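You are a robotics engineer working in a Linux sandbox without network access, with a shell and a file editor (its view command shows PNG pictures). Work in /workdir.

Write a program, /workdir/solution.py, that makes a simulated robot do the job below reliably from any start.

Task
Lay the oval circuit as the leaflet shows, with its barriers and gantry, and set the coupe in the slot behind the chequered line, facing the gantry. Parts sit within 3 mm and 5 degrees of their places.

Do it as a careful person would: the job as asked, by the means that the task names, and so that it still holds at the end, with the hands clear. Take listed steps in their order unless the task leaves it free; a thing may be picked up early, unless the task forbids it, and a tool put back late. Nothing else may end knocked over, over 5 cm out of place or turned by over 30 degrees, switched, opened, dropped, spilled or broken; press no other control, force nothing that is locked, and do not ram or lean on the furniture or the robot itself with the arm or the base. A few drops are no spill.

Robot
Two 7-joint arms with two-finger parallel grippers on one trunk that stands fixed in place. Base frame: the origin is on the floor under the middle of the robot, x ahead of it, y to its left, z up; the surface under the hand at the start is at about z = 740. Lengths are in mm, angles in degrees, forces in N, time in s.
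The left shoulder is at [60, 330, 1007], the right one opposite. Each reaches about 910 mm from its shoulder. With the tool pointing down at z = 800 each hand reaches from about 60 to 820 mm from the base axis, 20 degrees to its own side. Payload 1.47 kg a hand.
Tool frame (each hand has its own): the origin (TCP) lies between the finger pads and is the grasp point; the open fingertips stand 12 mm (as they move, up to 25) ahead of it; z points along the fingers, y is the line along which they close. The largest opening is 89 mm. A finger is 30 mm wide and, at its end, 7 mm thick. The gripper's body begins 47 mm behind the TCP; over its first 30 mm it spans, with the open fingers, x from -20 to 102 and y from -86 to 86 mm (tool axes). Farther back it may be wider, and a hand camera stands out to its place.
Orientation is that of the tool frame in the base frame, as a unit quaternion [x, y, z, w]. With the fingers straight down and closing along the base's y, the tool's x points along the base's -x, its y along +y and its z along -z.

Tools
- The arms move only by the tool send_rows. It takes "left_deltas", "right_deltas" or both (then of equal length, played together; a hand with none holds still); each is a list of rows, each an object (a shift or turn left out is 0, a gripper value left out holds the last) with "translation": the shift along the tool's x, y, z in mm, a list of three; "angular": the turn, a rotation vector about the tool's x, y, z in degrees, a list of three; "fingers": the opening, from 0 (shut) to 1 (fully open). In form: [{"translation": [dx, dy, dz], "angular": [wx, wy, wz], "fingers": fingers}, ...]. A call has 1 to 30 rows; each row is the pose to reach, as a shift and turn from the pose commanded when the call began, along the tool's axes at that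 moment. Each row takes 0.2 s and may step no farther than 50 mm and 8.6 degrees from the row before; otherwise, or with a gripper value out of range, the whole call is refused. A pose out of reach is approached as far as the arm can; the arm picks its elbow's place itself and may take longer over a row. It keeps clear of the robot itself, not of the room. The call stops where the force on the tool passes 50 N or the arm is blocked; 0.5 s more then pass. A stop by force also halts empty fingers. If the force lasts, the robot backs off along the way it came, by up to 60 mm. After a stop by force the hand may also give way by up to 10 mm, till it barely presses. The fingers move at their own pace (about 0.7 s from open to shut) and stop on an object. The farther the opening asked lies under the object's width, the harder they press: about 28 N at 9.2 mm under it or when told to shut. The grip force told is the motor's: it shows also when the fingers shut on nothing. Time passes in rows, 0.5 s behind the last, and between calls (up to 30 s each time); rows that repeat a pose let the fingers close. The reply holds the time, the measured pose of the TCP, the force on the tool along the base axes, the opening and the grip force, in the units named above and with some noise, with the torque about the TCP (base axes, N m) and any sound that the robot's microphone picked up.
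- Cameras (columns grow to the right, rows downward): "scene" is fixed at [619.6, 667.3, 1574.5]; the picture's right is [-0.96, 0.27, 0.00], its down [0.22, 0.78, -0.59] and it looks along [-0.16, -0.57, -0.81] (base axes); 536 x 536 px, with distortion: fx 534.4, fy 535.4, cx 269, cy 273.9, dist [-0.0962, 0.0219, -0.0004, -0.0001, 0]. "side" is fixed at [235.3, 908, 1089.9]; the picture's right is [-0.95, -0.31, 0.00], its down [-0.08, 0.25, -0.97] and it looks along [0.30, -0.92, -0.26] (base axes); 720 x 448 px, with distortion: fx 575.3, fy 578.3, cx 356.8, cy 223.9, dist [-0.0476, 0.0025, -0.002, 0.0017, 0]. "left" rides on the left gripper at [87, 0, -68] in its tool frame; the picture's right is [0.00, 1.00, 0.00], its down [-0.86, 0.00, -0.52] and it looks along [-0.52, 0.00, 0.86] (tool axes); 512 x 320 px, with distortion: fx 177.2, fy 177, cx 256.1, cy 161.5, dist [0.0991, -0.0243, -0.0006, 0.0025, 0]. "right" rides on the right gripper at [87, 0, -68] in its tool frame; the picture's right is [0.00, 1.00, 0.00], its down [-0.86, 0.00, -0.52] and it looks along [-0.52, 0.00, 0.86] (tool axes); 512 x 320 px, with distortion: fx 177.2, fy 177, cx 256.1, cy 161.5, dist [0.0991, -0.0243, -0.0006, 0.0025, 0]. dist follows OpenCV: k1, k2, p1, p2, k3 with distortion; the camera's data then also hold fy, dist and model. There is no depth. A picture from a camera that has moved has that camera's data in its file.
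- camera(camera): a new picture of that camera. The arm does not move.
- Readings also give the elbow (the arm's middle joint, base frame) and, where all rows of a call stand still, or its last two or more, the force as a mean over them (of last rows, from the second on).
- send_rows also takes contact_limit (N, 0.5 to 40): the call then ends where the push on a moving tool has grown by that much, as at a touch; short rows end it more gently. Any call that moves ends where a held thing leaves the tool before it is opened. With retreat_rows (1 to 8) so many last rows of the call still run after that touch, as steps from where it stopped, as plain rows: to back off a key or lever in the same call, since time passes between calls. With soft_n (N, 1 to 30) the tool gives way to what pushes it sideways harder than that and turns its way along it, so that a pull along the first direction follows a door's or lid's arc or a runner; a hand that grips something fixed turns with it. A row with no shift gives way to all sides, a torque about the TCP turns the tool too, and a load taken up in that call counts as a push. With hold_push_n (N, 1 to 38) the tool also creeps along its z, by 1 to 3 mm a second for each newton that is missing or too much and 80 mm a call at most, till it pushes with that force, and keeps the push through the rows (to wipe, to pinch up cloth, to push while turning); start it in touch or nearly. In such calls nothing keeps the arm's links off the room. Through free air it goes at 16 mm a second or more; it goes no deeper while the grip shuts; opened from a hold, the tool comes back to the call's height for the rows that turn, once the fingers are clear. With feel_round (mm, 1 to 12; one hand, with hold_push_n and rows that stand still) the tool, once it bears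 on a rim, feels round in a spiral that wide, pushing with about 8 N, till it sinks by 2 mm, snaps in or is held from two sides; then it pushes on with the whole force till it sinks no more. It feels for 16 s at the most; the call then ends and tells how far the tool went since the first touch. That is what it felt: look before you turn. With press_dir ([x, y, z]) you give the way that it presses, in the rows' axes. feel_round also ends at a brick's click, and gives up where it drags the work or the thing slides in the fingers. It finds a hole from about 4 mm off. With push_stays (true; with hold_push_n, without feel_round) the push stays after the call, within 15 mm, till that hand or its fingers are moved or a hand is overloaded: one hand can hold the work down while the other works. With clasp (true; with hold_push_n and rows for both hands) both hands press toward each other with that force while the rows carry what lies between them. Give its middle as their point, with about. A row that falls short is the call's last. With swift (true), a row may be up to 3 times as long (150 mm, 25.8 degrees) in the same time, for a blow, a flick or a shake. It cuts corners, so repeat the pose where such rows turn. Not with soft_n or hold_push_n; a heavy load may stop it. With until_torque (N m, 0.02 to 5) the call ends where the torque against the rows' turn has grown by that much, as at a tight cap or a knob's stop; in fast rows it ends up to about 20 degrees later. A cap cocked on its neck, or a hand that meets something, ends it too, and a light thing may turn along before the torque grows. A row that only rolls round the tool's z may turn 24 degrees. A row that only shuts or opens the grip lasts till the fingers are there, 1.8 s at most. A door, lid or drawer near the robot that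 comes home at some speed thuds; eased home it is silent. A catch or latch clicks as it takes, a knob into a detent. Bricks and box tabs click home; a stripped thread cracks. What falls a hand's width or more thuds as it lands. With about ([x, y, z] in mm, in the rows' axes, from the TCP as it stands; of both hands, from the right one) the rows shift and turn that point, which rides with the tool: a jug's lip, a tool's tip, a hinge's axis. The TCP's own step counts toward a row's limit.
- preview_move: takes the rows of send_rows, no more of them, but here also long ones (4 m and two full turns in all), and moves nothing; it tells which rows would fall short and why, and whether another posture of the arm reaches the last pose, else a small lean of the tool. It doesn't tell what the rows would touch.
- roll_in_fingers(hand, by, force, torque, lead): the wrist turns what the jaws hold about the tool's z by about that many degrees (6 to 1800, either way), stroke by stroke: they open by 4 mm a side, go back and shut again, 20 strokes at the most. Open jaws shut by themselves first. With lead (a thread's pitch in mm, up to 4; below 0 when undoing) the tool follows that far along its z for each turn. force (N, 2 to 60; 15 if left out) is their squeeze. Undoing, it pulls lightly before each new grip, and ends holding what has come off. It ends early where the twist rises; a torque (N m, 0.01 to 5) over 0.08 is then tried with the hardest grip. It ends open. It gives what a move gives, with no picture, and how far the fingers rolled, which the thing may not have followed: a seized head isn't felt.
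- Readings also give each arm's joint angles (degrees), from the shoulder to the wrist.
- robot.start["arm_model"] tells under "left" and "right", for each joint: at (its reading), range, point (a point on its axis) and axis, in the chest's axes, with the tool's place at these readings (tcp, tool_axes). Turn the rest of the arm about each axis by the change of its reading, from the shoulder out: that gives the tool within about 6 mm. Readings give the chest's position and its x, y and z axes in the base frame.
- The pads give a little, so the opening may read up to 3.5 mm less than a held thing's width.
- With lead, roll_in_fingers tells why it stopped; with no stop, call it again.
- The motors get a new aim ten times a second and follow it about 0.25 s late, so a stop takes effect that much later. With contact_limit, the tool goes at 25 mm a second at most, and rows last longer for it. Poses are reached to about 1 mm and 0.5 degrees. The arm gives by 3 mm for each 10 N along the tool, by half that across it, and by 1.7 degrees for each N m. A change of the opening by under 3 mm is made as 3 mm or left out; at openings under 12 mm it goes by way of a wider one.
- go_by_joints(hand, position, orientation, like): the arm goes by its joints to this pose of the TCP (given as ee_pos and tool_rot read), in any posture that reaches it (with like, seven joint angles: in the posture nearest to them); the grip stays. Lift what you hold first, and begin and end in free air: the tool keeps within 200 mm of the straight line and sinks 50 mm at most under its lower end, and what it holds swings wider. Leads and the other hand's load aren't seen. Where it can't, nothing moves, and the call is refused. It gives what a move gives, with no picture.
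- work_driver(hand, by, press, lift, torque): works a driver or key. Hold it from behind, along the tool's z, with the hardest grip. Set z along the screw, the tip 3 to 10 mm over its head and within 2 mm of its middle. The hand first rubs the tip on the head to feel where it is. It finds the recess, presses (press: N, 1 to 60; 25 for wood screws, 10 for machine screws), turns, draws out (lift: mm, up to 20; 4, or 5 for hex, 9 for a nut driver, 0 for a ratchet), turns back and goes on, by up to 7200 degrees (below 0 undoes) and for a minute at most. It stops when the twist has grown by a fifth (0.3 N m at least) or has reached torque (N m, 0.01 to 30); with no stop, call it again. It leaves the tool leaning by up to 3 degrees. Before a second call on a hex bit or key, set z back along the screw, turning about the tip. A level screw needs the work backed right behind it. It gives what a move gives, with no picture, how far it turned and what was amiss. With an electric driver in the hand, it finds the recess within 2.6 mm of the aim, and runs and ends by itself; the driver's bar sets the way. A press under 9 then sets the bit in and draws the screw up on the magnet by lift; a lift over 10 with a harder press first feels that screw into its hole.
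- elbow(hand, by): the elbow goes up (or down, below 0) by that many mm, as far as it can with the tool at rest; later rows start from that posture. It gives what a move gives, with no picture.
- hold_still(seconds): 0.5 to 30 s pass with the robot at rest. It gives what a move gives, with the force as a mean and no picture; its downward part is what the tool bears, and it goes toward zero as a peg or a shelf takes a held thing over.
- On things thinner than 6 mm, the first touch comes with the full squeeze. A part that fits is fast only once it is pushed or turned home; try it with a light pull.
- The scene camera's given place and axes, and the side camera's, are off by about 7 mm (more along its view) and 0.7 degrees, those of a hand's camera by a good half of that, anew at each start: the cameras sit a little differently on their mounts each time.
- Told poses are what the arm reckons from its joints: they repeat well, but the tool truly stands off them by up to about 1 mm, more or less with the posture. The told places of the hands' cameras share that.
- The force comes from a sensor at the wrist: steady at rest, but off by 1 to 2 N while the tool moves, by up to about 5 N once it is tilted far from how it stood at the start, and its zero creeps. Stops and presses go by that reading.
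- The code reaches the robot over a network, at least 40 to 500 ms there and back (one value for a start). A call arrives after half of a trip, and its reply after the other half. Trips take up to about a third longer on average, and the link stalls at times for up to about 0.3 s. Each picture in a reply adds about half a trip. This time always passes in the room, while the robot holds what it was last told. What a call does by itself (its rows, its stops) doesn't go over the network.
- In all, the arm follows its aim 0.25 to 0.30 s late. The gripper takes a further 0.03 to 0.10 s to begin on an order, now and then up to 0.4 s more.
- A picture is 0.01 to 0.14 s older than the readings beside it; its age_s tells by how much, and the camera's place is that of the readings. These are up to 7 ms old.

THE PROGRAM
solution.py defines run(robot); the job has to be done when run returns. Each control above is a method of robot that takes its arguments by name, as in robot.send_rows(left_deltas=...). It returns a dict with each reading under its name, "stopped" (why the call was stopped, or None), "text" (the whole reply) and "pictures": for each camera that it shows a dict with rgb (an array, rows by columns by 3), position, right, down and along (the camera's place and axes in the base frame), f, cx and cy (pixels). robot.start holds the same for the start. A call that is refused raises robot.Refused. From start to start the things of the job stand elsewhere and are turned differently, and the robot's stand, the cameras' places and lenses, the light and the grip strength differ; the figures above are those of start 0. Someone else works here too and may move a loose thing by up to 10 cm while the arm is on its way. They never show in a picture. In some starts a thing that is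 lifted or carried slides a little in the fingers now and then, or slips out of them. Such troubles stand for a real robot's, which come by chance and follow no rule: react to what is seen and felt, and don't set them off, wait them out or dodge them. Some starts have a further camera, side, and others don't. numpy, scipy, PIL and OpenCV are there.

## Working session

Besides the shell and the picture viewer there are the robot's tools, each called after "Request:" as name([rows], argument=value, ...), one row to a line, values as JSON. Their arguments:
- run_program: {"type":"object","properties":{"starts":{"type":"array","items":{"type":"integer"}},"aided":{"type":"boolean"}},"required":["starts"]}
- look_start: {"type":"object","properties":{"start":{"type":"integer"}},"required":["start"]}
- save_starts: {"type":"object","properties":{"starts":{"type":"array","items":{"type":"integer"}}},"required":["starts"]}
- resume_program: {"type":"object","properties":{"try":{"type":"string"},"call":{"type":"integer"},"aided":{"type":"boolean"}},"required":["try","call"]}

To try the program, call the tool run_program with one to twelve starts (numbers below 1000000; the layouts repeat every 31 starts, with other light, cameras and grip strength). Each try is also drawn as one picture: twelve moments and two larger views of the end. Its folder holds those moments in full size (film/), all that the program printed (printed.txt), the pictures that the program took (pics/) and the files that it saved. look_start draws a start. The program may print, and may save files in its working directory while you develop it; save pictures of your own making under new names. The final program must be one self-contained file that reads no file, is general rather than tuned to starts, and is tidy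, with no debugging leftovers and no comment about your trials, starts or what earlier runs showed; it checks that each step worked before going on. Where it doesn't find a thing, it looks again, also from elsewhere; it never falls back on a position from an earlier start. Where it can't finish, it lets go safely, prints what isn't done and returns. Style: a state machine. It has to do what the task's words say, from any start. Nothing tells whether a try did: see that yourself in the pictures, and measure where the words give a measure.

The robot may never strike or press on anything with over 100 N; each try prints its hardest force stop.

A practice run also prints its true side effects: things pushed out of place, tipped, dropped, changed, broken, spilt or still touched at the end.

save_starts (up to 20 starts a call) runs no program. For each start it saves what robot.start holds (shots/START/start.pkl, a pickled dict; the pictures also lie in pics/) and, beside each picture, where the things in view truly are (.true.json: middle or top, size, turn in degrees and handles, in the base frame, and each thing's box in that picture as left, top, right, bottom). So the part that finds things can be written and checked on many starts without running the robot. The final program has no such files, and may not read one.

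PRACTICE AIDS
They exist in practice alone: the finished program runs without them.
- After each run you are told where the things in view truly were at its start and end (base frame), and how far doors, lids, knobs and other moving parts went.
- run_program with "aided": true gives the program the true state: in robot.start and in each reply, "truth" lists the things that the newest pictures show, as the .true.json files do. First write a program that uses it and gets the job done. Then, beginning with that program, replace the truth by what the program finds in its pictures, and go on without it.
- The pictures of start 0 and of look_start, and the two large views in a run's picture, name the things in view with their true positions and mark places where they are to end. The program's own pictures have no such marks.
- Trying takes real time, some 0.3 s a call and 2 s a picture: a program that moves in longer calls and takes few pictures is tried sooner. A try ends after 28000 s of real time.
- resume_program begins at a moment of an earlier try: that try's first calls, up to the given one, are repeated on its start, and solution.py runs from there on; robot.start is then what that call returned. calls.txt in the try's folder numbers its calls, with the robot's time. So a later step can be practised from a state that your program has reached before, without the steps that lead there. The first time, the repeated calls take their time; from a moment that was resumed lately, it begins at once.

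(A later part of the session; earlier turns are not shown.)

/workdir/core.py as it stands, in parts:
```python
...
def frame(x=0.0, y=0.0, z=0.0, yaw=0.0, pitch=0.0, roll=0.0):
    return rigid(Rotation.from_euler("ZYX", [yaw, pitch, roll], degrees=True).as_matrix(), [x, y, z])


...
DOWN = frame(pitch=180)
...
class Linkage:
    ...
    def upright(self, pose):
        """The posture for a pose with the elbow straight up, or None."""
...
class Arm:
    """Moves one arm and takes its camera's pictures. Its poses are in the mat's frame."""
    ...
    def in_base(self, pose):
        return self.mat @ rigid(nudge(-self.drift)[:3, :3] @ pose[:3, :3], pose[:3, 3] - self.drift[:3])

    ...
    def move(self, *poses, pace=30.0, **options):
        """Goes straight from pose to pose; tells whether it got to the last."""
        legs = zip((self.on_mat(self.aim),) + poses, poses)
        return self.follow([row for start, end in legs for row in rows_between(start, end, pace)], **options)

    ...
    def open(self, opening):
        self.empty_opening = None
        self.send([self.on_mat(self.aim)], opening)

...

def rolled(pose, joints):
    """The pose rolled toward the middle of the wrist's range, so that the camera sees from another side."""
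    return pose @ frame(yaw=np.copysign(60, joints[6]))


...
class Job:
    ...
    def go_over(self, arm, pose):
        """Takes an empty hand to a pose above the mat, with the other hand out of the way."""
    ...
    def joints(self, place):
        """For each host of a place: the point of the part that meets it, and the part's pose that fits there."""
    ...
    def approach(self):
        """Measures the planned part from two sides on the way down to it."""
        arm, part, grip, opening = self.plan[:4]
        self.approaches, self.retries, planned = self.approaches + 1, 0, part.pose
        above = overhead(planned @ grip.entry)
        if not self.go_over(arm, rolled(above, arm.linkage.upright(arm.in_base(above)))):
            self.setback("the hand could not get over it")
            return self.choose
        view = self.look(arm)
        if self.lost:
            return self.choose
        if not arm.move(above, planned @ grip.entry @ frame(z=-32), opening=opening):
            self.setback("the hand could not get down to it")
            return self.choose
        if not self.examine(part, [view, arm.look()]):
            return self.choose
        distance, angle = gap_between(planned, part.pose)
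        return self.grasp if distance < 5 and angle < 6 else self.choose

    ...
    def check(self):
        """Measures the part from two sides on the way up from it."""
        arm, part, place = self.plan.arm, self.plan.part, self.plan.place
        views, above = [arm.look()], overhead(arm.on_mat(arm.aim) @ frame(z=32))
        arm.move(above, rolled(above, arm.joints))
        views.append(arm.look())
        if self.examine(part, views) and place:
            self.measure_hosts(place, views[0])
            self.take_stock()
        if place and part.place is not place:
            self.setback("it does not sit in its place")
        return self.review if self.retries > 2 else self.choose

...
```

```bash
cd /workdir && cat src/d_mat.py src/e_finding.py dev.py rec.py mk.sh build.sh
```

```text
# ---------------------------------------------------------------- the work mat
# All places are given in the mat's frame: origin in the middle of its top, y along its length.

NOMINAL_MAT = frame(560, 0, 746)
MAT_HALF = np.array([165.0, 430.0])
MAT_THICKNESS = 6.0
GRID = 50
TABLE_EDGE = -195.0
LEAFLET_FOOT, LEAFLET_WIDTH, LEAFLET_SLOPE = 172.0, 420.0, np.radians(57)


def greenness(image):
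    return (image[..., 1] - np.maximum(image[..., 0], image[..., 2])) / (image[..., 1] + 20)


def balance(view):
    """Takes the camera's brightness and colour cast out of a view, going by the mat."""
    smooth = blur(view.image, 1.5)
    mat = view.usable & (greenness(smooth) > 0.12)
    if mat.sum() > 500:
        view.image *= MAT_COLOUR / np.median(smooth[mat], 0)


def top_down(views, maps, xs, ys, heights):
    """The views' mean, on a level raster, of the least that their maps show at these heights; 0 where none sees it."""
    layers = [np.stack(np.broadcast_arrays(xs[:, None], ys[None, :], float(z)), -1) for z in heights]
    total, weight = 0.0, 1e-3
    for view, values in zip(views, maps):
        rays = layers[0] - view.pose[:3, 3]
        pixels = [np.float32(view.pixels(points)) for points in layers]
        steep = (rays[..., 2] ** 2 / (rays ** 2).sum(-1)) ** 2
        share = steep * cv2.remap(np.float32(view.usable), pixels[0], None, cv2.INTER_NEAREST)
        total = total + share * np.min([cv2.remap(values, at, None, cv2.INTER_LINEAR) for at in pixels], 0)
        weight = weight + share
    return np.float32(total / weight)


def find_mat(views, near, reach, turns):
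    """The pose, within reach of the given one, at which the mat's outline covers most green; None if unseen."""
    maps = [np.clip((greenness(blur(view.image, 1.0)) - 0.08) * 20, -0.6, 1) for view in views]
    cell, best = 3.0, (0.08, None)
    xs, ys = (np.arange(-half - reach, half + reach + 1, cell) for half in MAT_HALF)
    size = tuple(np.rint(2 * MAT_HALF[::-1] / cell).astype(int))
    poses = [view.pose for view in views]
    for turn in turns:
        guess = near @ frame(yaw=turn)
        for view, pose in zip(views, poses):
            view.pose = inverse(guess) @ pose
        green = top_down(views, maps, xs, ys, [0])
        score = cv2.matchTemplate(green, np.ones(size[::-1], np.float32), cv2.TM_CCORR) / np.prod(size)
        i, j = np.unravel_index(score.argmax(), score.shape)
        if score[i, j] > best[0]:
            best = score[i, j], guess @ frame(i * cell - reach - cell / 2, j * cell - reach - cell / 2)
    for view, pose in zip(views, poses):
        view.pose = pose
    return best[1]


def find_leaflet(views):
    """The least and greatest y that the leaflet behind the mat may reach; a wide range if it is unseen."""
    images = [blur(view.image, 1.5) + 4 for view in views]
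    maps = [np.clip((0.10 - (image[..., 0] - image[..., 2]) / image.sum(2)) / 0.03, -1, 1) for image in images]
    ys, count = np.arange(-420, 421, 4.0), int(LEAFLET_WIDTH / 4)
    paper = np.mean([top_down(views, maps, np.array([LEAFLET_FOOT + 33 + z / np.tan(LEAFLET_SLOPE)]), ys, [z])[0]
                     for z in range(15, 50, 5)], 0)
    score = np.convolve(paper, np.ones(count) / count, "same")
    likely = ys[score > score.max() - 0.02] if score.max() > 0.5 else np.array([-100, 100])
    return likely.min() - LEAFLET_WIDTH / 2 - 10, likely.max() + LEAFLET_WIDTH / 2 + 10


def grid_samples():
    """Points on the mat's printed grid, away from its crossings, and the lines' directions there."""
    last = MAT_HALF // GRID * GRID
    points, directions = [], []
    for axis in (0, 1):
        for line in np.arange(-last[axis], last[axis] + 1, GRID):
            for along in np.arange(2.5 - last[1 - axis], last[1 - axis], 5):
                if abs((along + GRID / 2) % GRID - GRID / 2) > 4:
                    points.append((along, line, 0) if axis else (line, along, 0))
                    directions.append((1, 0, 0) if axis else (0, 1, 0))
    return np.array(points), np.array(directions)


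GRID_POINTS, GRID_DIRECTIONS = grid_samples()


def trace_grid(view, light, bare, reach):
    """Grid points in view, the pixels where their lines truly run, and the directions across the lines."""
    pixels = view.pixels(GRID_POINTS)
    along = view.pixels(GRID_POINTS + GRID_DIRECTIONS) - pixels
    scale = np.linalg.norm(along, axis=1)
    cols, rows = np.clip(pixels, 0, np.array(bare.shape[::-1]) - 1).astype(int).T
    chosen = bare[rows, cols] & (scale > 0.2) & (np.linalg.norm(GRID_POINTS - view.pose[:3, 3], axis=1) < 400)
    pixels, along = pixels[chosen], along[chosen]
    across = along[:, ::-1] * [-1, 1] / scale[chosen, None]
    offsets = np.arange(-reach - 4, reach + 4.01, 0.25)
    probes = (pixels[:, None, None] + offsets[:, None, None] * across[:, None, None]
              + np.arange(-2, 3)[:, None] * along[:, None, None])
    profile = map_coordinates(light, [probes[..., 1], probes[..., 0]], order=1, mode="nearest").mean(2)
    ridge, offsets = -gaussian_filter1d(profile, 4.5, axis=1, order=2)[:, 16:-16], offsets[16:-16]
    peak = ridge.argmax(1)
    inside = (peak > 0) & (peak < len(offsets) - 1)
    peak = np.clip(peak, 1, len(offsets) - 2)
    before, top, after = (ridge[np.arange(len(peak)), peak + k] for k in (-1, 0, 1))
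    offset = offsets[peak] + 0.125 * (before - after) / np.minimum(before - 2 * top + after, -1e-9)
    good = inside & (top > 0.3 * np.median(top)) if len(top) else inside
    return GRID_POINTS[chosen][good], (pixels + offset[:, None] * across)[good], across[good]


def locate_camera(view, doubt, reaches):
    """Corrects a view's pose by the grid; tells how far off (mm) a point near the fingers may then be."""
    bare = np.uint8(view.usable & (greenness(blur(view.image, 1.5)) > 0.12))
    bare = cv2.erode(bare, np.ones((7, 7), np.uint8), borderValue=0) > 0
    light = np.log(np.maximum(view.image.mean(2), 0) + 5)
    expected, prior = view.pose, np.diag(1 / np.repeat(doubt, 3) ** 2)
    for reach in reaches:
        points, pixels, across = trace_grid(view, light, bare, reach)
        if len(points) < 30:
            view.pose = expected
            return np.inf
        for _ in range(6):
            local = apply(inverse(view.pose), points)
            error = ((pixels - project(view.lens, local)) * across).sum(1)
            pull = across * view.lens[:2] / local[:, 2:]
            pull = np.c_[pull, -(pull * local[:, :2]).sum(1) / local[:, 2]]
            jacobian = -np.c_[pull, np.radians(np.cross(local, pull))]
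            noise = max(1.48 * np.median(abs(error)), 0.08)
            weighted = jacobian.T / (1 + (error / (2 * noise)) ** 2) / (2 * noise) ** 2
            certainty = weighted @ jacobian + prior
            step = np.linalg.solve(certainty, weighted @ error - prior @ step_between(expected, view.pose))
            view.pose = view.pose @ nudge(step)
    if noise > 0.45:
        view.pose = expected
        return np.inf
    lever = np.c_[np.eye(3), np.radians(np.cross(np.eye(3), [0, 35, 110])).T]
    return np.sqrt(np.trace(lever @ np.linalg.solve(certainty, lever.T)))



# ---------------------------------------------------------------- finding the parts

Looks = namedtuple("Looks", "hue good rests")
UPRIGHT = frame()
LOOKS = {
    TERMINAL: Looks("grey", 0.5, [(UPRIGHT, (2, 9))]),
    CURVE: Looks("grey", 0.6, [(UPRIGHT, (2, 9))]),
    SHORT: Looks("grey", 0.6, [(UPRIGHT, (2, 9))]),
    COUPE: Looks("orange", 0.45, [(UPRIGHT, (9, 14)), (frame(z=16.3, roll=90), (10, 24)), (frame(z=16.3, roll=-90), (10, 24))]),
    GANTRY: Looks("yellow", 0.6, [(UPRIGHT, (44, 54)), (frame(z=9.7, pitch=94), (4, 10))]),
    BARRIER: Looks("pale", 0.65, [(UPRIGHT, (2, 14)), (frame(z=16, roll=-90), (9, 14)), (frame(z=1.2, roll=90), (3, 8))]),
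}
SEARCH_CELL = 2.0
SEARCH_X, SEARCH_Y = np.arange(TABLE_EDGE, 280, SEARCH_CELL), np.arange(-580, 580, SEARCH_CELL)
LEVELS = np.array([-MAT_THICKNESS, 0.0, TRACK_HEIGHT])


class Part:
    """One of the set's parts, where it was last seen, and the place on the circuit that it has taken."""

    def __init__(self, model, pose):
        self.model, self.pose, self.place = model, pose, None

    @property
    def cloud(self):
        return apply(self.pose, self.model.cloud)

    @property
    def middle(self):
        return apply(self.pose, self.model.middle)

    @property
    def toppled(self):
        return tilt_of(self.pose) > 50


def hue_map(view, hue):
    """How well each pixel's colour suits a kind of part, from 0 to 1, with narrow marks filled in."""
    image = np.maximum(blur(view.image, 0.7), 0) + 4
    red, green, blue = np.moveaxis(image / image.sum(2, keepdims=True), 2, 0)
    light, yellowness = image.mean(2), (green - blue) / np.maximum(red - blue, 0.05)

    def ramp(value, zero, one):
        return np.clip((value - zero) / (one - zero), 0, 1)

    neutral, vivid = ramp(red - blue, 0.11, 0.06), ramp(red - blue, 0.22, 0.30)
    suits = {"grey": ramp(green - (red + blue) / 2, 0.10, 0.05) * neutral * ramp(light, 150, 110),
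             "pale": ramp(green - red, 0.10, 0.05) * np.max([neutral, ramp(light, 110, 85), ramp(yellowness, 0.3, 0.15)], 0),
             "yellow": vivid * ramp(yellowness, 0.5, 0.62),
             "orange": vivid * ramp(yellowness, 0.55, 0.43)}[hue]
    size = 11 if hue == "yellow" else 5
    return cv2.morphologyEx(suits, cv2.MORPH_CLOSE, cv2.getStructuringElement(cv2.MORPH_ELLIPSE, (size, size)))


def stencil(model, pose, height):
    """Weights on a level raster round a part's origin: above 0 on what reaches this height, below 0 beside it."""
    half = int(np.linalg.norm(model.corners, axis=1).max() / SEARCH_CELL) + 6
    mask = np.zeros((4 * (2 * half + 1),) * 2, np.uint8)
    for solid in model.solids:
        points = apply(pose, solid.points)
        if points[:, 2].max() > height:
            for face in solid.faces:
                fill(mask, (points[face][:, 1::-1] / SEARCH_CELL + half + 0.5) * 4 - 0.5, 1)
    away = cv2.distanceTransform(1 - mask, cv2.DIST_L2, 3) * SEARCH_CELL / 4
    inside, beside = (cv2.resize(np.float32(area), None, fx=0.25, fy=0.25, interpolation=cv2.INTER_AREA)
                      for area in (away < 0.6, (away > 4) & (away < 10)))
    return inside / inside.sum() - 1.2 * beside / beside.sum()


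def candidates(model, rest, heights, views, maps, area):
    """Poses in an area at which the views' colours suggest a part that rests in this way, the likeliest first."""
    plan = top_down(views, maps, SEARCH_X, SEARCH_Y, heights)
    breadth = int((np.ptp(model.corners, axis=0)[:2].min() + 14) / SEARCH_CELL) | 1
    plan = cv2.morphologyEx(plan, cv2.MORPH_TOPHAT, np.ones((breadth, breadth), np.uint8))
    poses = [frame(yaw=yaw) @ rest for yaw in np.arange(0, 360, 7.5)]
    scores = np.array([cv2.filter2D(plan, -1, stencil(model, pose, heights[0]), borderType=cv2.BORDER_CONSTANT) for pose in poses])
    best, quarter, found = scores.max(0), len(poses) // 4, []
    for i, j in np.argwhere((best > 0.15) & area & (best == cv2.dilate(best, np.ones((9, 9))))):
        turns = scores[:, i, j]
        first = turns.argmax()
        second = (first + quarter + np.roll(turns, -first - quarter)[:2 * quarter + 1].argmax()) % len(poses)
        found += [(turns[k], frame(SEARCH_X[i], SEARCH_Y[j]) @ poses[k]) for k in (first, second) if turns[k] > 0.7 * turns[first]]
    return [pose for _, pose in sorted(found, key=lambda entry: -entry[0])]


def share_in_view(part, view):
    limit = np.array(view.usable.shape[::-1]) - 1
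    pixels = np.rint(np.clip(view.pixels(part.cloud[::7]), 0, limit)).astype(int)
    return (view.usable[pixels[:, 1], pixels[:, 0]] & (pixels % limit > 0).all(1)).mean()


def neighbours(part, others):
    return [other for other in others if np.linalg.norm(other.middle - part.middle) < 170]


def overlap(part, others):
    """The share of a part that lies inside other parts."""
    clouds = [other.cloud for other in neighbours(part, others)]
    return np.mean(cKDTree(np.vstack(clouds)).query(part.cloud[::3])[0] < 3.5) if clouds else 0.0


def supports(part, others):
    """The other parts that a part lies on."""
    return [other for other in neighbours(part, others) if other.middle[2] < part.middle[2] - 2
            and np.mean(cKDTree(other.cloud[:, :2]).query(part.cloud[::5, :2])[0] < 4) > 0.15]


def clear_views(part, views, others, count=2):
    """The views that show a part largest and most fully, without the other parts save those that it lies on."""
    def best(views, count):
        scores = [share_in_view(part, view) ** 2 / np.linalg.norm(part.middle - view.pose[:3, 3]) for view in views]
        return [views[i] for i in np.argsort(scores)[::-1][:count] if scores[i] > max(0.45 * max(scores), 3e-4)]

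    below = supports(part, others)
    return best([view.without(other for other in others if other not in below) for view in best(views, count + 1)], count)


def measure(part, views, others, stages=(2, 1, 0)):
    """Fits a part near its pose, as lying flat on the table, the mat or the track unless the views tell otherwise."""
    model, pose, views = part.model, part.pose, clear_views(part, views, others)
    if part.toppled:
        return fit(model, fit(model, pose, views, LYING, stages).pose, views, FREE, (1, 0))
    level = levelled(pose, LEVELS[abs(LEVELS - pose[2, 3]).argmin()])
    flat = fit(model, level, views, FLAT, stages)
    if 0.35 < flat.match < 0.8:
        shifts = ([along_arc(CURVE_RADIUS, angle, 0) for angle in (-14, -7, 7, 14)] if model is CURVE
                  else [frame(10), frame(-10), frame(0, 10), frame(0, -10)])
        flat = max([flat] + [fit(model, flat.pose @ shift, views, FLAT) for shift in shifts], key=lambda result: result.match)
    askew = tilt_of(pose) > 2 or abs(pose[2, 3] - level[2, 3]) > 2
    free = fit(model, pose if askew else flat.pose, views, FREE, (1, 0) if flat.match > 0.8 else (2, 1, 0))
    return flat if flat.match > free.match - (0.02 if len(views) > 1 else 0.05) else free


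def plausible(part, views, others):
    """Whether a part is well in view and lies on the table, the mat, the coupe's stand or another part, but not inside one."""
    lowest, inside = part.cloud[:, 2].min(), overlap(part, others)
    rests = -MAT_THICKNESS - 3 < lowest < (7 if part.model is COUPE else 3) or (lowest > 0 and inside > 0)
    shown = max([share_in_view(part, view) for view in clear_views(part, views, others)], default=0)
    return rests and inside < (0.5 if supports(part, others) else 0.3) and shown > 0.6


def guesses(model, count, views, known, area):
    """Parts that the views' colours suggest: first beside the known parts, then on top of them."""
    hue, _, rests = LOOKS[model]
    maps = [hue_map(view, hue) for view in views]
    beside = [values * view.without(known).usable for view, values in zip(views, maps)]
    for rest, heights in rests:
        for pose in candidates(model, rest, heights, views, beside, area)[:6 + 3 * count]:
            if overlap(Part(model, pose), known) < 0.45:
                yield Part(model, pose)
    for rest, heights in rests if known else []:
        poses = candidates(model, raised(rest, TRACK_HEIGHT), np.add(heights, TRACK_HEIGHT), views, maps, area)
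        yield from itertools.islice((Part(model, pose) for pose in poses if supports(Part(model, pose), known)), 6)


def search(model, count, views, known, area, hints=(), disproved=()):
    """Up to so many parts of one kind that the views show, apart from the known ones; hints are poses to try too."""
    good, found, sure = LOOKS[model].good, [], []
    for guess in itertools.chain(guesses(model, count, views, known, area), (Part(model, pose) for pose in hints)):
        if overlap(guess, sure) > 0.45:
            continue
        result = measure(guess, views, known, (3, 2, 1, 0))
        part = Part(model, result.pose)
        refuted = sum(other.model is model and overlap(part, [other]) > 0.8 for other in disproved) > 1
        if DEBUG: print('    ', model.name, six(guess.pose), six(result.pose), round(result.match, 2), round(result.seen), round(overlap(part, known + sure), 2), plausible(part, views, known + sure))  # dev
        if result.match > good and not refuted and plausible(part, views, known + sure):
            found.append((result.match, part))
            sure += [part] if result.match > good + 0.15 else []
            if len(sure) == count:
                return sure
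    chosen = []
    for _, part in sorted(found, key=lambda entry: -entry[0]):
        if overlap(part, chosen) < 0.3:
            chosen.append(part)
    return chosen[:count]


DEBUG = False
_out = []
def six(T):
    return np.r_[T[:3, 3], Rotation.from_matrix(T[:3, :3]).as_euler('ZYX', degrees=True)]
def _f(x):
    if isinstance(x, np.ndarray): return '[' + ' '.join('%.1f' % v if abs(v) >= 9.95 else '%.2f' % v for v in x.ravel()) + ']'
    return '%.2f' % x if isinstance(x, (float, np.floating)) else str(x)
def note(*a):
    _out.append('    ' + ' '.join(_f(x) for x in a))
def trace(job, state):
    n = len(job.robot.log)
    s = '%d %s' % (n, state.__name__)
    if state.__name__ == 'approach':
        p = job.plan
        s = '== ' + s + ' %s %s at %s -> %s lean %.0f open %.0f' % (p.arm.name, p.part.model.name, _f(six(p.part.pose)), p.place.name if p.place else _f(six(p.target)[[0, 1, 3]]), tilt_of(p.grip.entry @ DOWN), p.opening)
    _out.append(s)
_searches = []
_search = search
def search(model, count, views, known, area, hints=(), disproved=()):
    t = _time.process_time()
    found = _search(model, count, views, known, area, hints, disproved)
    _searches.append(dict(call=len(_robot[0].log), model=model.name, count=count, views=[v.pose for v in views], known=[(p.model.name, p.pose) for p in known], area=np.packbits(area), hints=hints, found=[p.pose for p in found]))
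    if len(views) != 8 or len(found) < count: note('search', model.name, count, len(views), '%.0fs' % (_time.process_time() - t), *[six(p.pose) for p in found])
    return found
_robot = []
def run(robot):
    robot = Recorder(robot); _robot.append(robot)
    try:
        (DevJob if 'DevJob' in globals() else Job)(robot).run()
    finally:
        robot.dump()
        _pickle.dump(_searches, open('searches.pkl', 'wb'))
        open('trace.txt', 'w').write('\n'.join(_out) + '\n')


import pickle as _pickle, time as _time
class Recorder:
    def __init__(s, robot):
        s._r = robot; s.start = robot.start; s.Refused = robot.Refused; s.log = []
    def __getattr__(s, name):
        def call(**kw):
            t = _time.time()
            try:
                r = getattr(s._r, name)(**kw)
            except s._r.Refused as e:
                s.log.append((name, kw, str(e))); print('   REFUSED', name, e); raise
            s.log.append((name, kw, dict(r, wall=_time.time() - t)))
            if r.get('stopped') and 'as much as was asked' not in r['stopped'] and 'left the tool' not in r['stopped']: print('   STOP', len(s.log), r['stopped'])
            return r
        return call
    def dump(s):
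        _pickle.dump((dict(s.start), s.log), open('log.pkl', 'wb'))
#!/bin/bash
cd /workdir; ./build.sh; cat core.py rec.py dev.py $1 > solution.py; python -c "import ast;ast.parse(open('solution.py').read())"
#!/bin/bash
cd /workdir; cat src/[a-y]_*.py > core.py
```

```bash
cd /workdir && python - <<'E'
import re
p='src/h_job.py'; s=open(p).read()
s=s.replace('''def rolled(pose, joints):
    """The pose rolled toward the middle of the wrist's range, so that the camera sees from another side."""
    return pose @ frame(yaw=np.copysign(60, joints[6]))
''','''def rolled(arm, pose, joints):
    """The pose rolled toward the middle of the wrist's range, so that the camera sees from another side."""
    return pose @ frame(yaw=arm.side * np.copysign(60, joints[6]))
''')
s=s.replace('''        if not self.go_over(arm, rolled(above, arm.linkage.upright(arm.in_base(above)))):
''','''        joints = arm.linkage.upright(arm.in_base(above))
        if joints is None or not self.go_over(arm, rolled(arm, above, joints)):
''')
s=s.replace("arm.move(above, rolled(above, arm.joints))","arm.move(above, rolled(arm, above, arm.joints))")
open(p,'w').write(s)
E
./mk.sh && cat p1.py && cat > t4.py <<'E'
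import pickle, numpy as np
exec(open('core.py').read())
start=pickle.load(open('shots/0/start.pkl','rb'))
class R: pass
r=R(); r.start=start
for n in ('left','right'):
    a=Arm(r,n)
    for yaw in (-150,-90,-20,40,120):
        pose=frame(0,a.side*100,135,yaw)@DOWN
        j=a.linkage.upright(a.in_base(pose))
        j2=a.linkage.upright(a.in_base(rolled(a,pose,j)))
        print(n,yaw,j.round(0),j2[6].round(0))
    print(a.linkage.limits.tolist())
E
python t4.py
```

```text
from off import *
import core
def setup(k):
    R=type('R',(),{})(); R.start=pickle.load(open(f'shots/{k}/start.pkl','rb'))
    arms=[Arm(R,n) for n in('left','right')]
    TT=things(k); T,b=truth_parts(TT)
    for a in arms: a.mat=frame(b[0],b[1],746)
    parts=[Part(m,P) for m,P,t in T]
    for p in parts:
        if p.model is COUPE: p.pose[2,3]+=3
    if not any(p.model is TERMINAL for p in parts): parts.append(Part(TERMINAL,frame(75,0,0,-90)))
    term=[p for p in parts if p.model is TERMINAL][0]; term.place=Place('t',TERMINAL,term.pose)
    mid={15:0,17:20}.get(k)
    return arms,parts,circuit_places(term.pose),((-310,310) if mid is None else (mid-232,mid+232))
def word(plan):
    lean=tilt_of(plan.grip.tool@DOWN)
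    return '%s%s%s%s'%(plan.arm.name[0].upper(),plan.part.model.name[:2],'' if plan.place else '>',('%d'%round(lean)) if lean>1 else '')+('t' if plan.opening-plan.grip.width<10 else '')+('/' if plan.grip.entry is not plan.grip.tool else '')+('o' if plan.grip.effort-(lean/12)**2>0.1 else '')
def sim(k):
    arms,parts,places,leaf=setup(k); P=Planner(arms,parts,leaf,lambda p:0); out=[]; t=time.time()
    for i,pl in enumerate(places):
        if not any(p.model is pl.model and p.place is None for p in parts): out.append('MISSING'); continue
        for tries in range(6):
            plan=P.next_carry(pl,[apply(q.pose,q.model.cloud) for q in places[i:]])
            if plan is None: out.append('FAIL:'+pl.name); break
            out.append(word(plan))
            plan.part.pose=plan.target; plan.part.place=plan.place
            if plan.place: break
        else: out.append('LOOP')
    print(k,np.int32(arms[0].mat[:2,3]),' '.join(out),round(time.time()-t,1),flush=True)
if __name__=='__main__':
    for k in (range(31) if len(sys.argv)<2 else map(int,sys.argv[1].split(','))): sim(k)
left -150 [ 25.  20.   0. 105.   0.  54.  55.] -5.0
left -90 [ 25.  20.   0. 105.   0.  54. 115.] 55.0
left -20 [  25.   20.    0.  105.    0.   54. -175.] -115.0
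left 40 [  25.   20.    0.  105.    0.   54. -115.] -55.0
left 120 [ 25.  20.   0. 105.   0.  54. -35.] 25.0
[[-175.0, 175.0], [-116.0, 118.0], [-175.0, 175.0], [-3.0, 181.0], [-175.0, 175.0], [-95.0, 178.0], [-175.0, 175.0]]
right -150 [ 25.  20.   0. 105.   0.  54.  -5.] 55.0
right -90 [ 25.  20.   0. 105.   0.  54. -65.] -5.0
right -20 [  25.   20.    0.  105.    0.   54. -135.] -75.0
right 40 [ 25.  20.   0. 105.   0.  54. 165.] 105.0
right 120 [ 25.  20.   0. 105.   0.  54.  85.] 25.0
[[-175.0, 175.0], [-116.0, 118.0], [-175.0, 175.0], [-3.0, 181.0], [-175.0, 175.0], [-95.0, 178.0], [-175.0, 175.0]]
```

Request:
run_program(starts=[7,2], aided=true)

```text
start 7: the program ran to its end; ended at 621 s after 335 calls; force stops 0; side effects: none; picture: runs/013_start7/film.png
truly, at the start (base frame, mm): curved track piece middle [445.0, -356.0, 755.0], turned -115.0 degrees; crash barrier middle [667.0, -72.0, 754.0], turned -59.0 degrees; curved track piece middle [417.0, 440.0, 755.0], turned 88.0 degrees; crash barrier middle [680.0, 265.0, 754.0], turned -90.0 degrees; curved track piece middle [481.0, -26.0, 755.0], turned 106.0 degrees; crash barrier middle [681.0, -260.0, 754.0], turned -90.0 degrees; curved track piece middle [482.0, 182.0, 755.0], turned 117.0 degrees; crash barrier middle [689.0, 465.0, 754.0], turned -158.0 degrees; short track piece middle [545.0, 402.0, 751.0], turned -159.0 degrees; short track piece middle [585.0, -174.0, 751.0], turned -178.0 degrees; start gantry middle [615.0, 440.0, 774.0], turned 0.0 degrees; racing coupe middle [615.0, -291.0, 759.0], turned -90.0 degrees; circuit work board middle [540.0, 75.0, 745.0], turned -90.0 degrees; terminal track middle [632.0, 75.0, 758.0], turned -90.0 degrees
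truly, at the end (base frame, mm): curved track piece middle [478.0, -44.0, 755.0], turned -44.0 degrees; crash barrier middle [606.0, -64.0, 764.0], turned 45.0 degrees; curved track piece middle [476.0, 192.0, 755.0], turned -135.0 degrees; crash barrier middle [605.0, 215.0, 764.0], turned 135.0 degrees; curved track piece middle [584.0, -42.0, 755.0], turned 45.0 degrees; crash barrier middle [456.0, -65.0, 764.0], turned -44.0 degrees; curved track piece middle [583.0, 194.0, 755.0], turned 135.0 degrees; crash barrier middle [455.0, 214.0, 764.0], turned -135.0 degrees; short track piece middle [445.0, 108.0, 751.0], turned -90.0 degrees; short track piece middle [445.0, 42.0, 751.0], turned -90.0 degrees; start gantry middle [615.0, 30.0, 784.0], turned -90.0 degrees; racing coupe middle [615.0, 90.0, 764.0], turned -90.0 degrees
The circuit is laid and the coupe is in its slot.

start 2: the program ran to its end; ended at 870 s after 496 calls; force stops 0; side effects: none; picture: runs/013_start2/film.png
truly, at the start (base frame, mm): curved track piece middle [453.0, -147.0, 755.0], turned 134.0 degrees; crash barrier middle [669.0, -67.0, 754.0], turned 89.0 degrees; curved track piece middle [387.0, 399.0, 755.0], turned 87.0 degrees; crash barrier middle [681.0, 265.0, 754.0], turned -90.0 degrees; curved track piece middle [441.0, 47.0, 755.0], turned -78.0 degrees; crash barrier middle [669.0, -322.0, 754.0], turned 91.0 degrees; curved track piece middle [532.0, 260.0, 755.0], turned 87.0 degrees; crash barrier middle [682.0, 480.0, 754.0], turned 127.0 degrees; short track piece middle [538.0, 422.0, 751.0], turned -19.0 degrees; short track piece middle [596.0, -93.0, 751.0], turned 174.0 degrees; start gantry middle [615.0, 440.0, 774.0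], turned 0.0 degrees; racing coupe middle [602.0, -341.0, 757.0], turned 50.0 degrees; circuit work board middle [540.0, 75.0, 745.0], turned -90.0 degrees; terminal track middle [632.0, 75.0, 758.0], turned -90.0 degrees
truly, at the end (base frame, mm): curved track piece middle [478.0, -44.0, 755.0], turned -45.0 degrees; crash barrier middle [455.0, -66.0, 764.0], turned -45.0 degrees; curved track piece middle [476.0, 193.0, 755.0], turned -135.0 degrees; crash barrier middle [605.0, 214.0, 764.0], turned 135.0 degrees; curved track piece middle [584.0, -43.0, 755.0], turned 45.0 degrees; crash barrier middle [606.0, -65.0, 764.0], turned 45.0 degrees; curved track piece middle [582.0, 193.0, 755.0], turned 135.0 degrees; crash barrier middle [456.0, 215.0, 764.0], turned -135.0 degrees; short track piece middle [445.0, 108.0, 751.0], turned -89.0 degrees; short track piece middle [445.0, 43.0, 751.0], turned 90.0 degrees; start gantry middle [616.0, 29.0, 784.0], turned -90.0 degrees; racing coupe middle [615.0, 87.0, 764.0], turned -89.0 degrees
A short straight slipped out of the fingers.
A curve slipped out of the fingers.
A barrier slipped out of the fingers.
Setback with a barrier: it does not sit in its place
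The circuit is laid and the coupe is in its slot.
```

View /workdir/runs/013_start7/film.png

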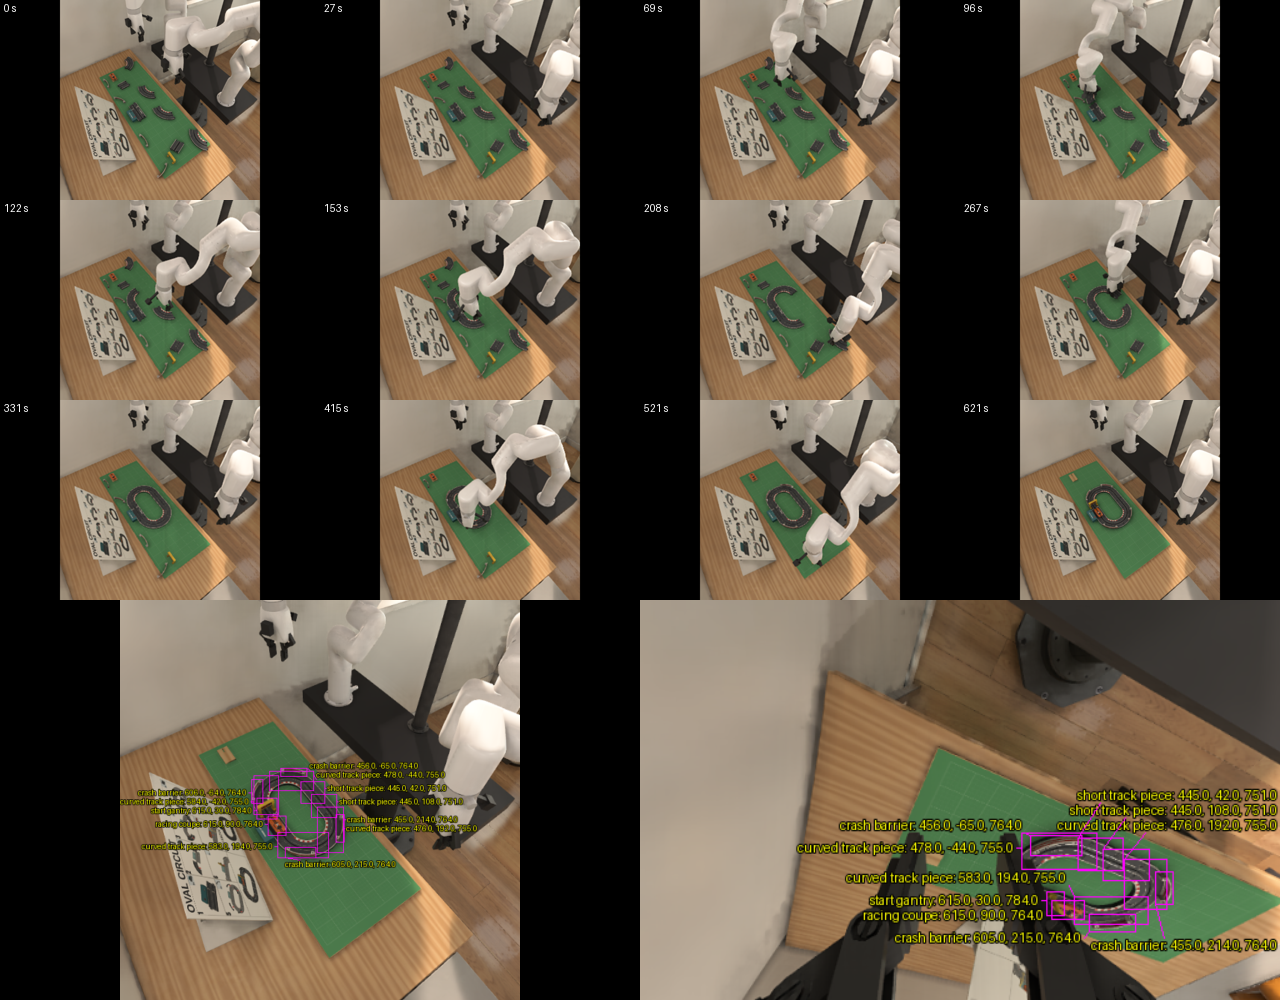

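```bash
cd /workdir && ls runs/013_start7 && sed -n '/crash\|found/!p' runs/013_start7/trace.txt | grep -v '^[0-9]* \(grasp\|carry\|enter\|press_home\|release\|check\|choose\)$' | tail -n 110
```

```text
calls.txt
film
film.png
log.pkl
pics
printed.txt
searches.pkl
solution.py
trace.txt
    host near left curve 0.86 15462 [-0.13 0.05 -0.14] [-0.28 0.32 0.21]
    host right short straight 0.82 223 [0.50 -0.07 -0.84] [-0.68 -0.01 -0.94]
    load 0.78 6150 [-0.05 -0.02 0.03 0.02 -0.04 -0.00] px 0.05
    host near left curve 0.86 18118 [0.03 -0.04 0.02] [-0.26 0.28 0.23]
    host right short straight 0.87 902 [-0.09 -0.12 0.10] [-1.26 -0.05 0.01]
    peck [0.00 0.00] [0.20 0.30 3.15] [-0.10 0.32 -2.36] False 0.10
    peck [0.00 0.00] [-0.17 0.19 1.58] [-0.37 -0.11 -2.02] False 0.00
    seat [-0.54 0.11 0.63 0.02 0.11 0.06] [-0.70 0.30 0.30] True
    examine short straight 0.89 5453 [-94.5 33.2 0.00 -90.0 0.00 -0.00] [-0.13 0.25 0.00 -0.00 0.00 -0.06]
    host near left curve 0.89 14207 [-0.28 -0.17 -0.11] [-0.54 0.10 0.11]
    host right short straight 0.88 1721 [1.36 0.06 0.24] [0.19 0.12 0.14]
== 172 approach right barrier at [120.9 -151.5 -0.00 -58.9 0.00 0.00] -> far right barrier lean 0 open 21
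    refresh barrier 0.92 [0.13 0.18 0.00 0.00 -0.00 0.20]
    examine barrier 0.91 1546 [121.0 -151.4 -0.00 -58.7 -0.00 0.00] [0.01 0.14 0.00 0.00 -0.00 0.12]
    hold 3.60 0.90 808 [-0.28 0.00 0.22 -0.00 -0.18 -0.00] [0.30 0.42 0.00 -0.00 0.00 0.50]
    path 52 36.00
    load 0.80 831 [-0.40 -0.27 0.88 -0.18 -0.18 -0.21] px 0.59
    host far right curve 0.88 7707 [0.12 -0.24 0.28] [0.20 0.06 0.10]
    load 0.87 836 [-0.73 -0.23 1.13 -0.48 0.26 0.04] px 0.45
    host far right curve 0.89 8698 [-0.04 -0.02 -0.00] [0.16 0.03 0.10]
    peck [0.00 0.00] [0.06 0.41 1.73] [-0.24 -0.09 -0.77] True -0.20
    peck [0.50 0.25] [1.56 0.11 2.33] [1.06 -0.59 -0.47] True -0.20
    peck [0.00 0.75] [0.20 0.96 2.33] [0.03 1.49 1.33] True 0.20
    peck [-0.25 -1.00] [-0.69 -0.67 2.23] [-0.59 -0.67 -2.97] False 0.20
    seat [-0.33 -0.66 0.85 0.15 -0.19 -0.01] [0.30 -0.20 0.70] True
    examine barrier 0.89 1442 [71.1 -144.8 10.0 44.9 -0.00 -0.00] [1.07 0.27 -0.00 -0.00 -0.00 -0.09]
    host far right curve 0.89 6953 [0.16 -0.51 -0.10] [0.32 -0.47 0.00]
== 206 approach left barrier at [133.2 190.3 -0.00 -89.9 0.00 0.00] -> far left barrier lean 0 open 21
    refresh barrier 0.88 [0.10 0.23 0.00 0.00 -0.00 -0.26]
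    examine barrier 0.89 1376 [133.3 190.3 -0.00 -90.0 0.00 0.00] [0.01 0.09 0.00 0.00 0.00 -0.14]
    hold 3.60 0.89 650 [0.21 -0.00 -0.17 0.00 0.10 -0.00] [0.01 0.11 0.00 0.00 -0.00 -0.40]
    path 47 36.00
    load 0.83 675 [1.33 -0.20 3.12 0.25 0.97 0.01] px 1.59
    host far left curve 0.89 6661 [-0.10 0.10 -0.21] [-0.07 -0.46 -0.06]
    load 0.88 677 [1.57 -0.21 3.80 0.27 1.12 -0.11] px 1.96
    host far left curve 0.91 7407 [-0.00 0.00 0.02] [-0.07 -0.46 -0.04]
    peck [0.00 0.00] [0.29 -0.40 3.15] [0.37 -0.25 -3.95] False -0.20
    seat [-0.59 -0.43 -0.31 -0.11 0.01 -0.04] [-0.30 0.00 2.40] False
    examine barrier 0.89 1301 [71.2 144.9 10.0 135.2 0.00 0.00] [-0.38 0.06 0.00 0.00 0.00 0.22]
    host far left curve 0.89 6356 [-0.48 -0.10 -0.05] [-0.55 -0.56 -0.08]
== 231 approach right barrier at [132.9 -334.9 0.00 -90.0 -0.00 0.00] -> near right barrier lean 0 open 21
    refresh coupe 0.79 [-0.07 0.28 0.00 -0.00 -0.00 0.53]
    refresh barrier 0.92 [-0.19 0.44 0.00 0.00 0.00 -0.09]
    examine barrier 0.92 1562 [133.3 -334.8 -0.00 -90.1 0.00 0.00] [-0.11 0.41 -0.00 0.00 0.00 -0.02]
    hold 3.60 0.86 810 [-0.10 0.00 -0.39 -0.00 -0.20 0.00] [0.23 -0.62 0.00 0.00 -0.00 -0.28]
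    path 17 36.00
    load 0.83 860 [1.24 -0.40 1.28 -0.51 -0.69 0.23] px 0.51
    host near right curve 0.91 7677 [0.85 -0.39 0.21] [0.43 -0.19 0.33]
    load 0.89 860 [1.11 -0.41 1.17 -0.60 -0.60 0.23] px 0.50
    host near right curve 0.92 8829 [0.05 -0.01 -0.01] [0.48 -0.19 0.32]
    peck [0.00 0.00] [0.09 -0.11 2.63] [-0.11 -0.21 -3.57] False -0.10
    seat [0.85 0.28 0.52 -0.00 0.04 0.53] [0.10 0.20 0.20] True
    examine barrier 0.88 1565 [-89.4 -145.1 10.0 -44.4 0.00 0.00] [-0.42 0.21 -0.00 0.00 0.00 0.10]
    host near right curve 0.92 7109 [-0.05 0.32 0.20] [0.44 0.13 0.52]
== 253 approach left barrier at [146.3 397.1 -0.00 -157.9 -0.00 -0.00] -> near left barrier lean 0 open 21
    refresh gantry 0.87 [0.17 -0.13 -0.00 0.00 0.00 0.14]
    refresh barrier 0.86 [0.01 0.17 0.00 0.00 -0.00 0.03]
    examine barrier 0.85 1369 [146.5 397.1 -0.00 -158.0 -0.00 0.00] [-0.24 0.08 0.00 0.00 -0.00 -0.11]
    hold 3.60 0.92 643 [-0.63 0.00 0.22 0.00 0.24 0.00] [0.41 -0.08 0.00 0.00 0.00 0.62]
    path 22 68.98
    load 0.86 675 [-1.28 -0.25 2.31 -0.29 0.09 -0.06] px 0.90
    host near left curve 0.90 6824 [0.03 0.01 -0.05] [-0.51 0.11 0.06]
    load 0.90 675 [-1.73 -0.13 2.99 -0.27 0.31 0.25] px 1.07
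    host near left curve 0.91 7590 [0.00 0.03 -0.02] [-0.51 0.15 0.04]
    peck [0.00 0.00] [-0.24 -0.31 2.52] [-0.04 -0.31 -2.88] False 0.10
    seat [-0.24 0.62 1.06 0.05 -0.03 0.12] [0.10 0.20 0.40] True
    examine barrier 0.86 1355 [-89.8 144.5 10.0 -135.1 -0.00 0.00] [0.53 0.09 -0.00 0.00 -0.00 -0.24]
    host near left curve 0.90 6143 [0.34 0.21 -0.16] [-0.17 0.36 -0.12]
== 275 approach left gantry at [75.1 365.5 0.00 -0.01 -0.00 0.00] -> gantry lean 0 open 74
    refresh gantry 0.84 [0.31 -0.17 0.00 -0.00 -0.00 -0.04]
    examine gantry 0.84 3285 [75.4 365.1 0.00 0.17 0.00 -0.00] [0.27 -0.36 -0.00 -0.00 0.00 0.18]
    hold 56.80 0.77 3060 [-0.08 0.00 0.00 -0.00 -0.10 0.00] [-0.48 0.15 -0.00 0.00 -0.00 -0.28]
    path 25 39.02
    load 0.69 3044 [-0.21 0.21 -0.58 0.18 -0.39 -0.15] px 0.21
    host terminal track 0.75 2974 [1.60 0.27 -0.04] [-0.18 0.29 -0.14]
    load 0.70 3053 [-0.19 0.18 -0.42 0.17 -0.24 -0.16] px 0.16
    host terminal track 0.77 2813 [1.56 0.24 -0.03] [-0.21 0.26 -0.13]
    peck [0.00 0.00] [0.51 -0.04 2.65] [0.01 -1.10 -3.25] False 0.40
    seat [-1.24 -0.04 -0.10 0.02 -0.13 0.05] [0.00 -0.70 0.70] True
    examine gantry 0.77 3425 [74.8 -44.7 10.0 -90.0 -0.00 0.00] [0.10 -0.24 0.00 0.00 -0.00 -0.06]
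    host terminal track 0.55 3462 [1.34 0.15 -0.02] [-0.43 0.17 -0.12]
== 297 approach right coupe at [75.4 -366.1 5.05 -90.5 -0.36 0.75] -> coupe lean 8 open 51
    refresh coupe 0.81 [-0.11 0.22 0.00 -0.00 -0.00 0.67]
    examine coupe 0.72 4369 [75.1 -366.1 5.10 -89.8 -0.60 -0.84] [-0.04 -0.26 0.06 -1.59 -0.25 0.69]
    hold 30.40 0.48 3438 [-0.15 0.00 -1.91 0.00 0.22 0.00] [0.50 0.22 0.00 0.00 -0.00 1.13]
    path 23 78.74
    load 0.51 3486 [-2.40 0.34 1.88 1.10 2.45 -0.14] px 1.11
    host terminal track 0.49 4596 [-1.58 0.08 -0.11] [-3.36 0.11 -0.21]
    load 0.54 3548 [-1.30 0.27 2.15 0.91 -0.13 0.02] px 0.68
    host terminal track 0.49 7069 [-1.35 0.18 0.11] [-3.12 0.21 0.01]
    pin -3.30 0.80 True
    peck [0.00 0.00] [0.16 -0.01 2.51] [-0.09 0.04 -1.86] False 1.50
    seat [-1.82 -0.24 3.88 -0.01 0.05 0.14] [0.30 -0.50 1.20] True
    examine coupe 0.73 4374 [75.0 15.1 10.0 -89.9 -0.00 -0.00] [-0.35 0.17 0.00 -0.00 -0.00 -0.05]
    host terminal track 0.55 6409 [0.95 0.22 0.15] [-0.82 0.24 0.05]
321 inspect
    examine curve 0.83 10410 [-69.8 125.0 0.00 -134.8 -0.01 -0.00] [0.14 -0.04 -0.05 -0.03 -0.00 0.29]
    examine curve 0.86 9088 [50.8 125.8 -0.00 135.3 -0.00 -0.00] [0.56 -0.31 -0.05 -0.02 -0.02 0.37]
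    examine curve 0.89 11736 [-69.6 -125.3 0.01 -44.4 -0.01 -0.00] [0.01 -0.02 -0.09 -0.05 -0.01 0.03]
    examine short straight 0.92 4993 [-94.6 32.3 0.01 -90.2 0.00 -0.01] [0.90 -0.10 0.01 -0.01 0.00 -0.19]
    examine short straight 0.90 3170 [-94.8 -34.1 0.00 -89.9 -0.00 -0.00] [2.80 0.04 0.00 -0.00 -0.00 0.15]
    examine coupe 0.66 3106 [74.9 15.2 10.0 -90.0 0.00 -0.00] [-0.06 -0.11 0.00 -0.00 0.00 -0.15]
    examine gantry 0.79 2960 [74.8 -44.6 10.0 -90.1 -0.00 -0.00] [-0.15 -0.04 0.00 -0.00 -0.00 -0.06]
    examine barrier 0.89 1437 [-89.4 -145.2 10.0 -44.2 0.00 0.00] [0.08 -0.08 0.00 0.00 0.00 0.16]
    examine barrier 0.87 1189 [71.1 145.5 10.0 135.5 -0.00 0.00] [0.50 -0.41 -0.00 0.00 -0.00 0.26]
    examine barrier 0.92 2118 [71.0 -144.6 10.0 45.0 0.00 0.00] [-0.01 0.26 -0.00 0.00 0.00 0.07]
    examine barrier 0.88 1274 [-89.8 144.7 10.0 -135.0 -0.00 0.00] [-0.10 -0.09 0.00 0.00 -0.00 0.10]
    examine curve 0.88 10821 [50.8 -125.0 0.01 45.3 -0.00 0.00] [0.07 0.15 -0.04 -0.03 0.02 0.23]
334 finish
335 report
```

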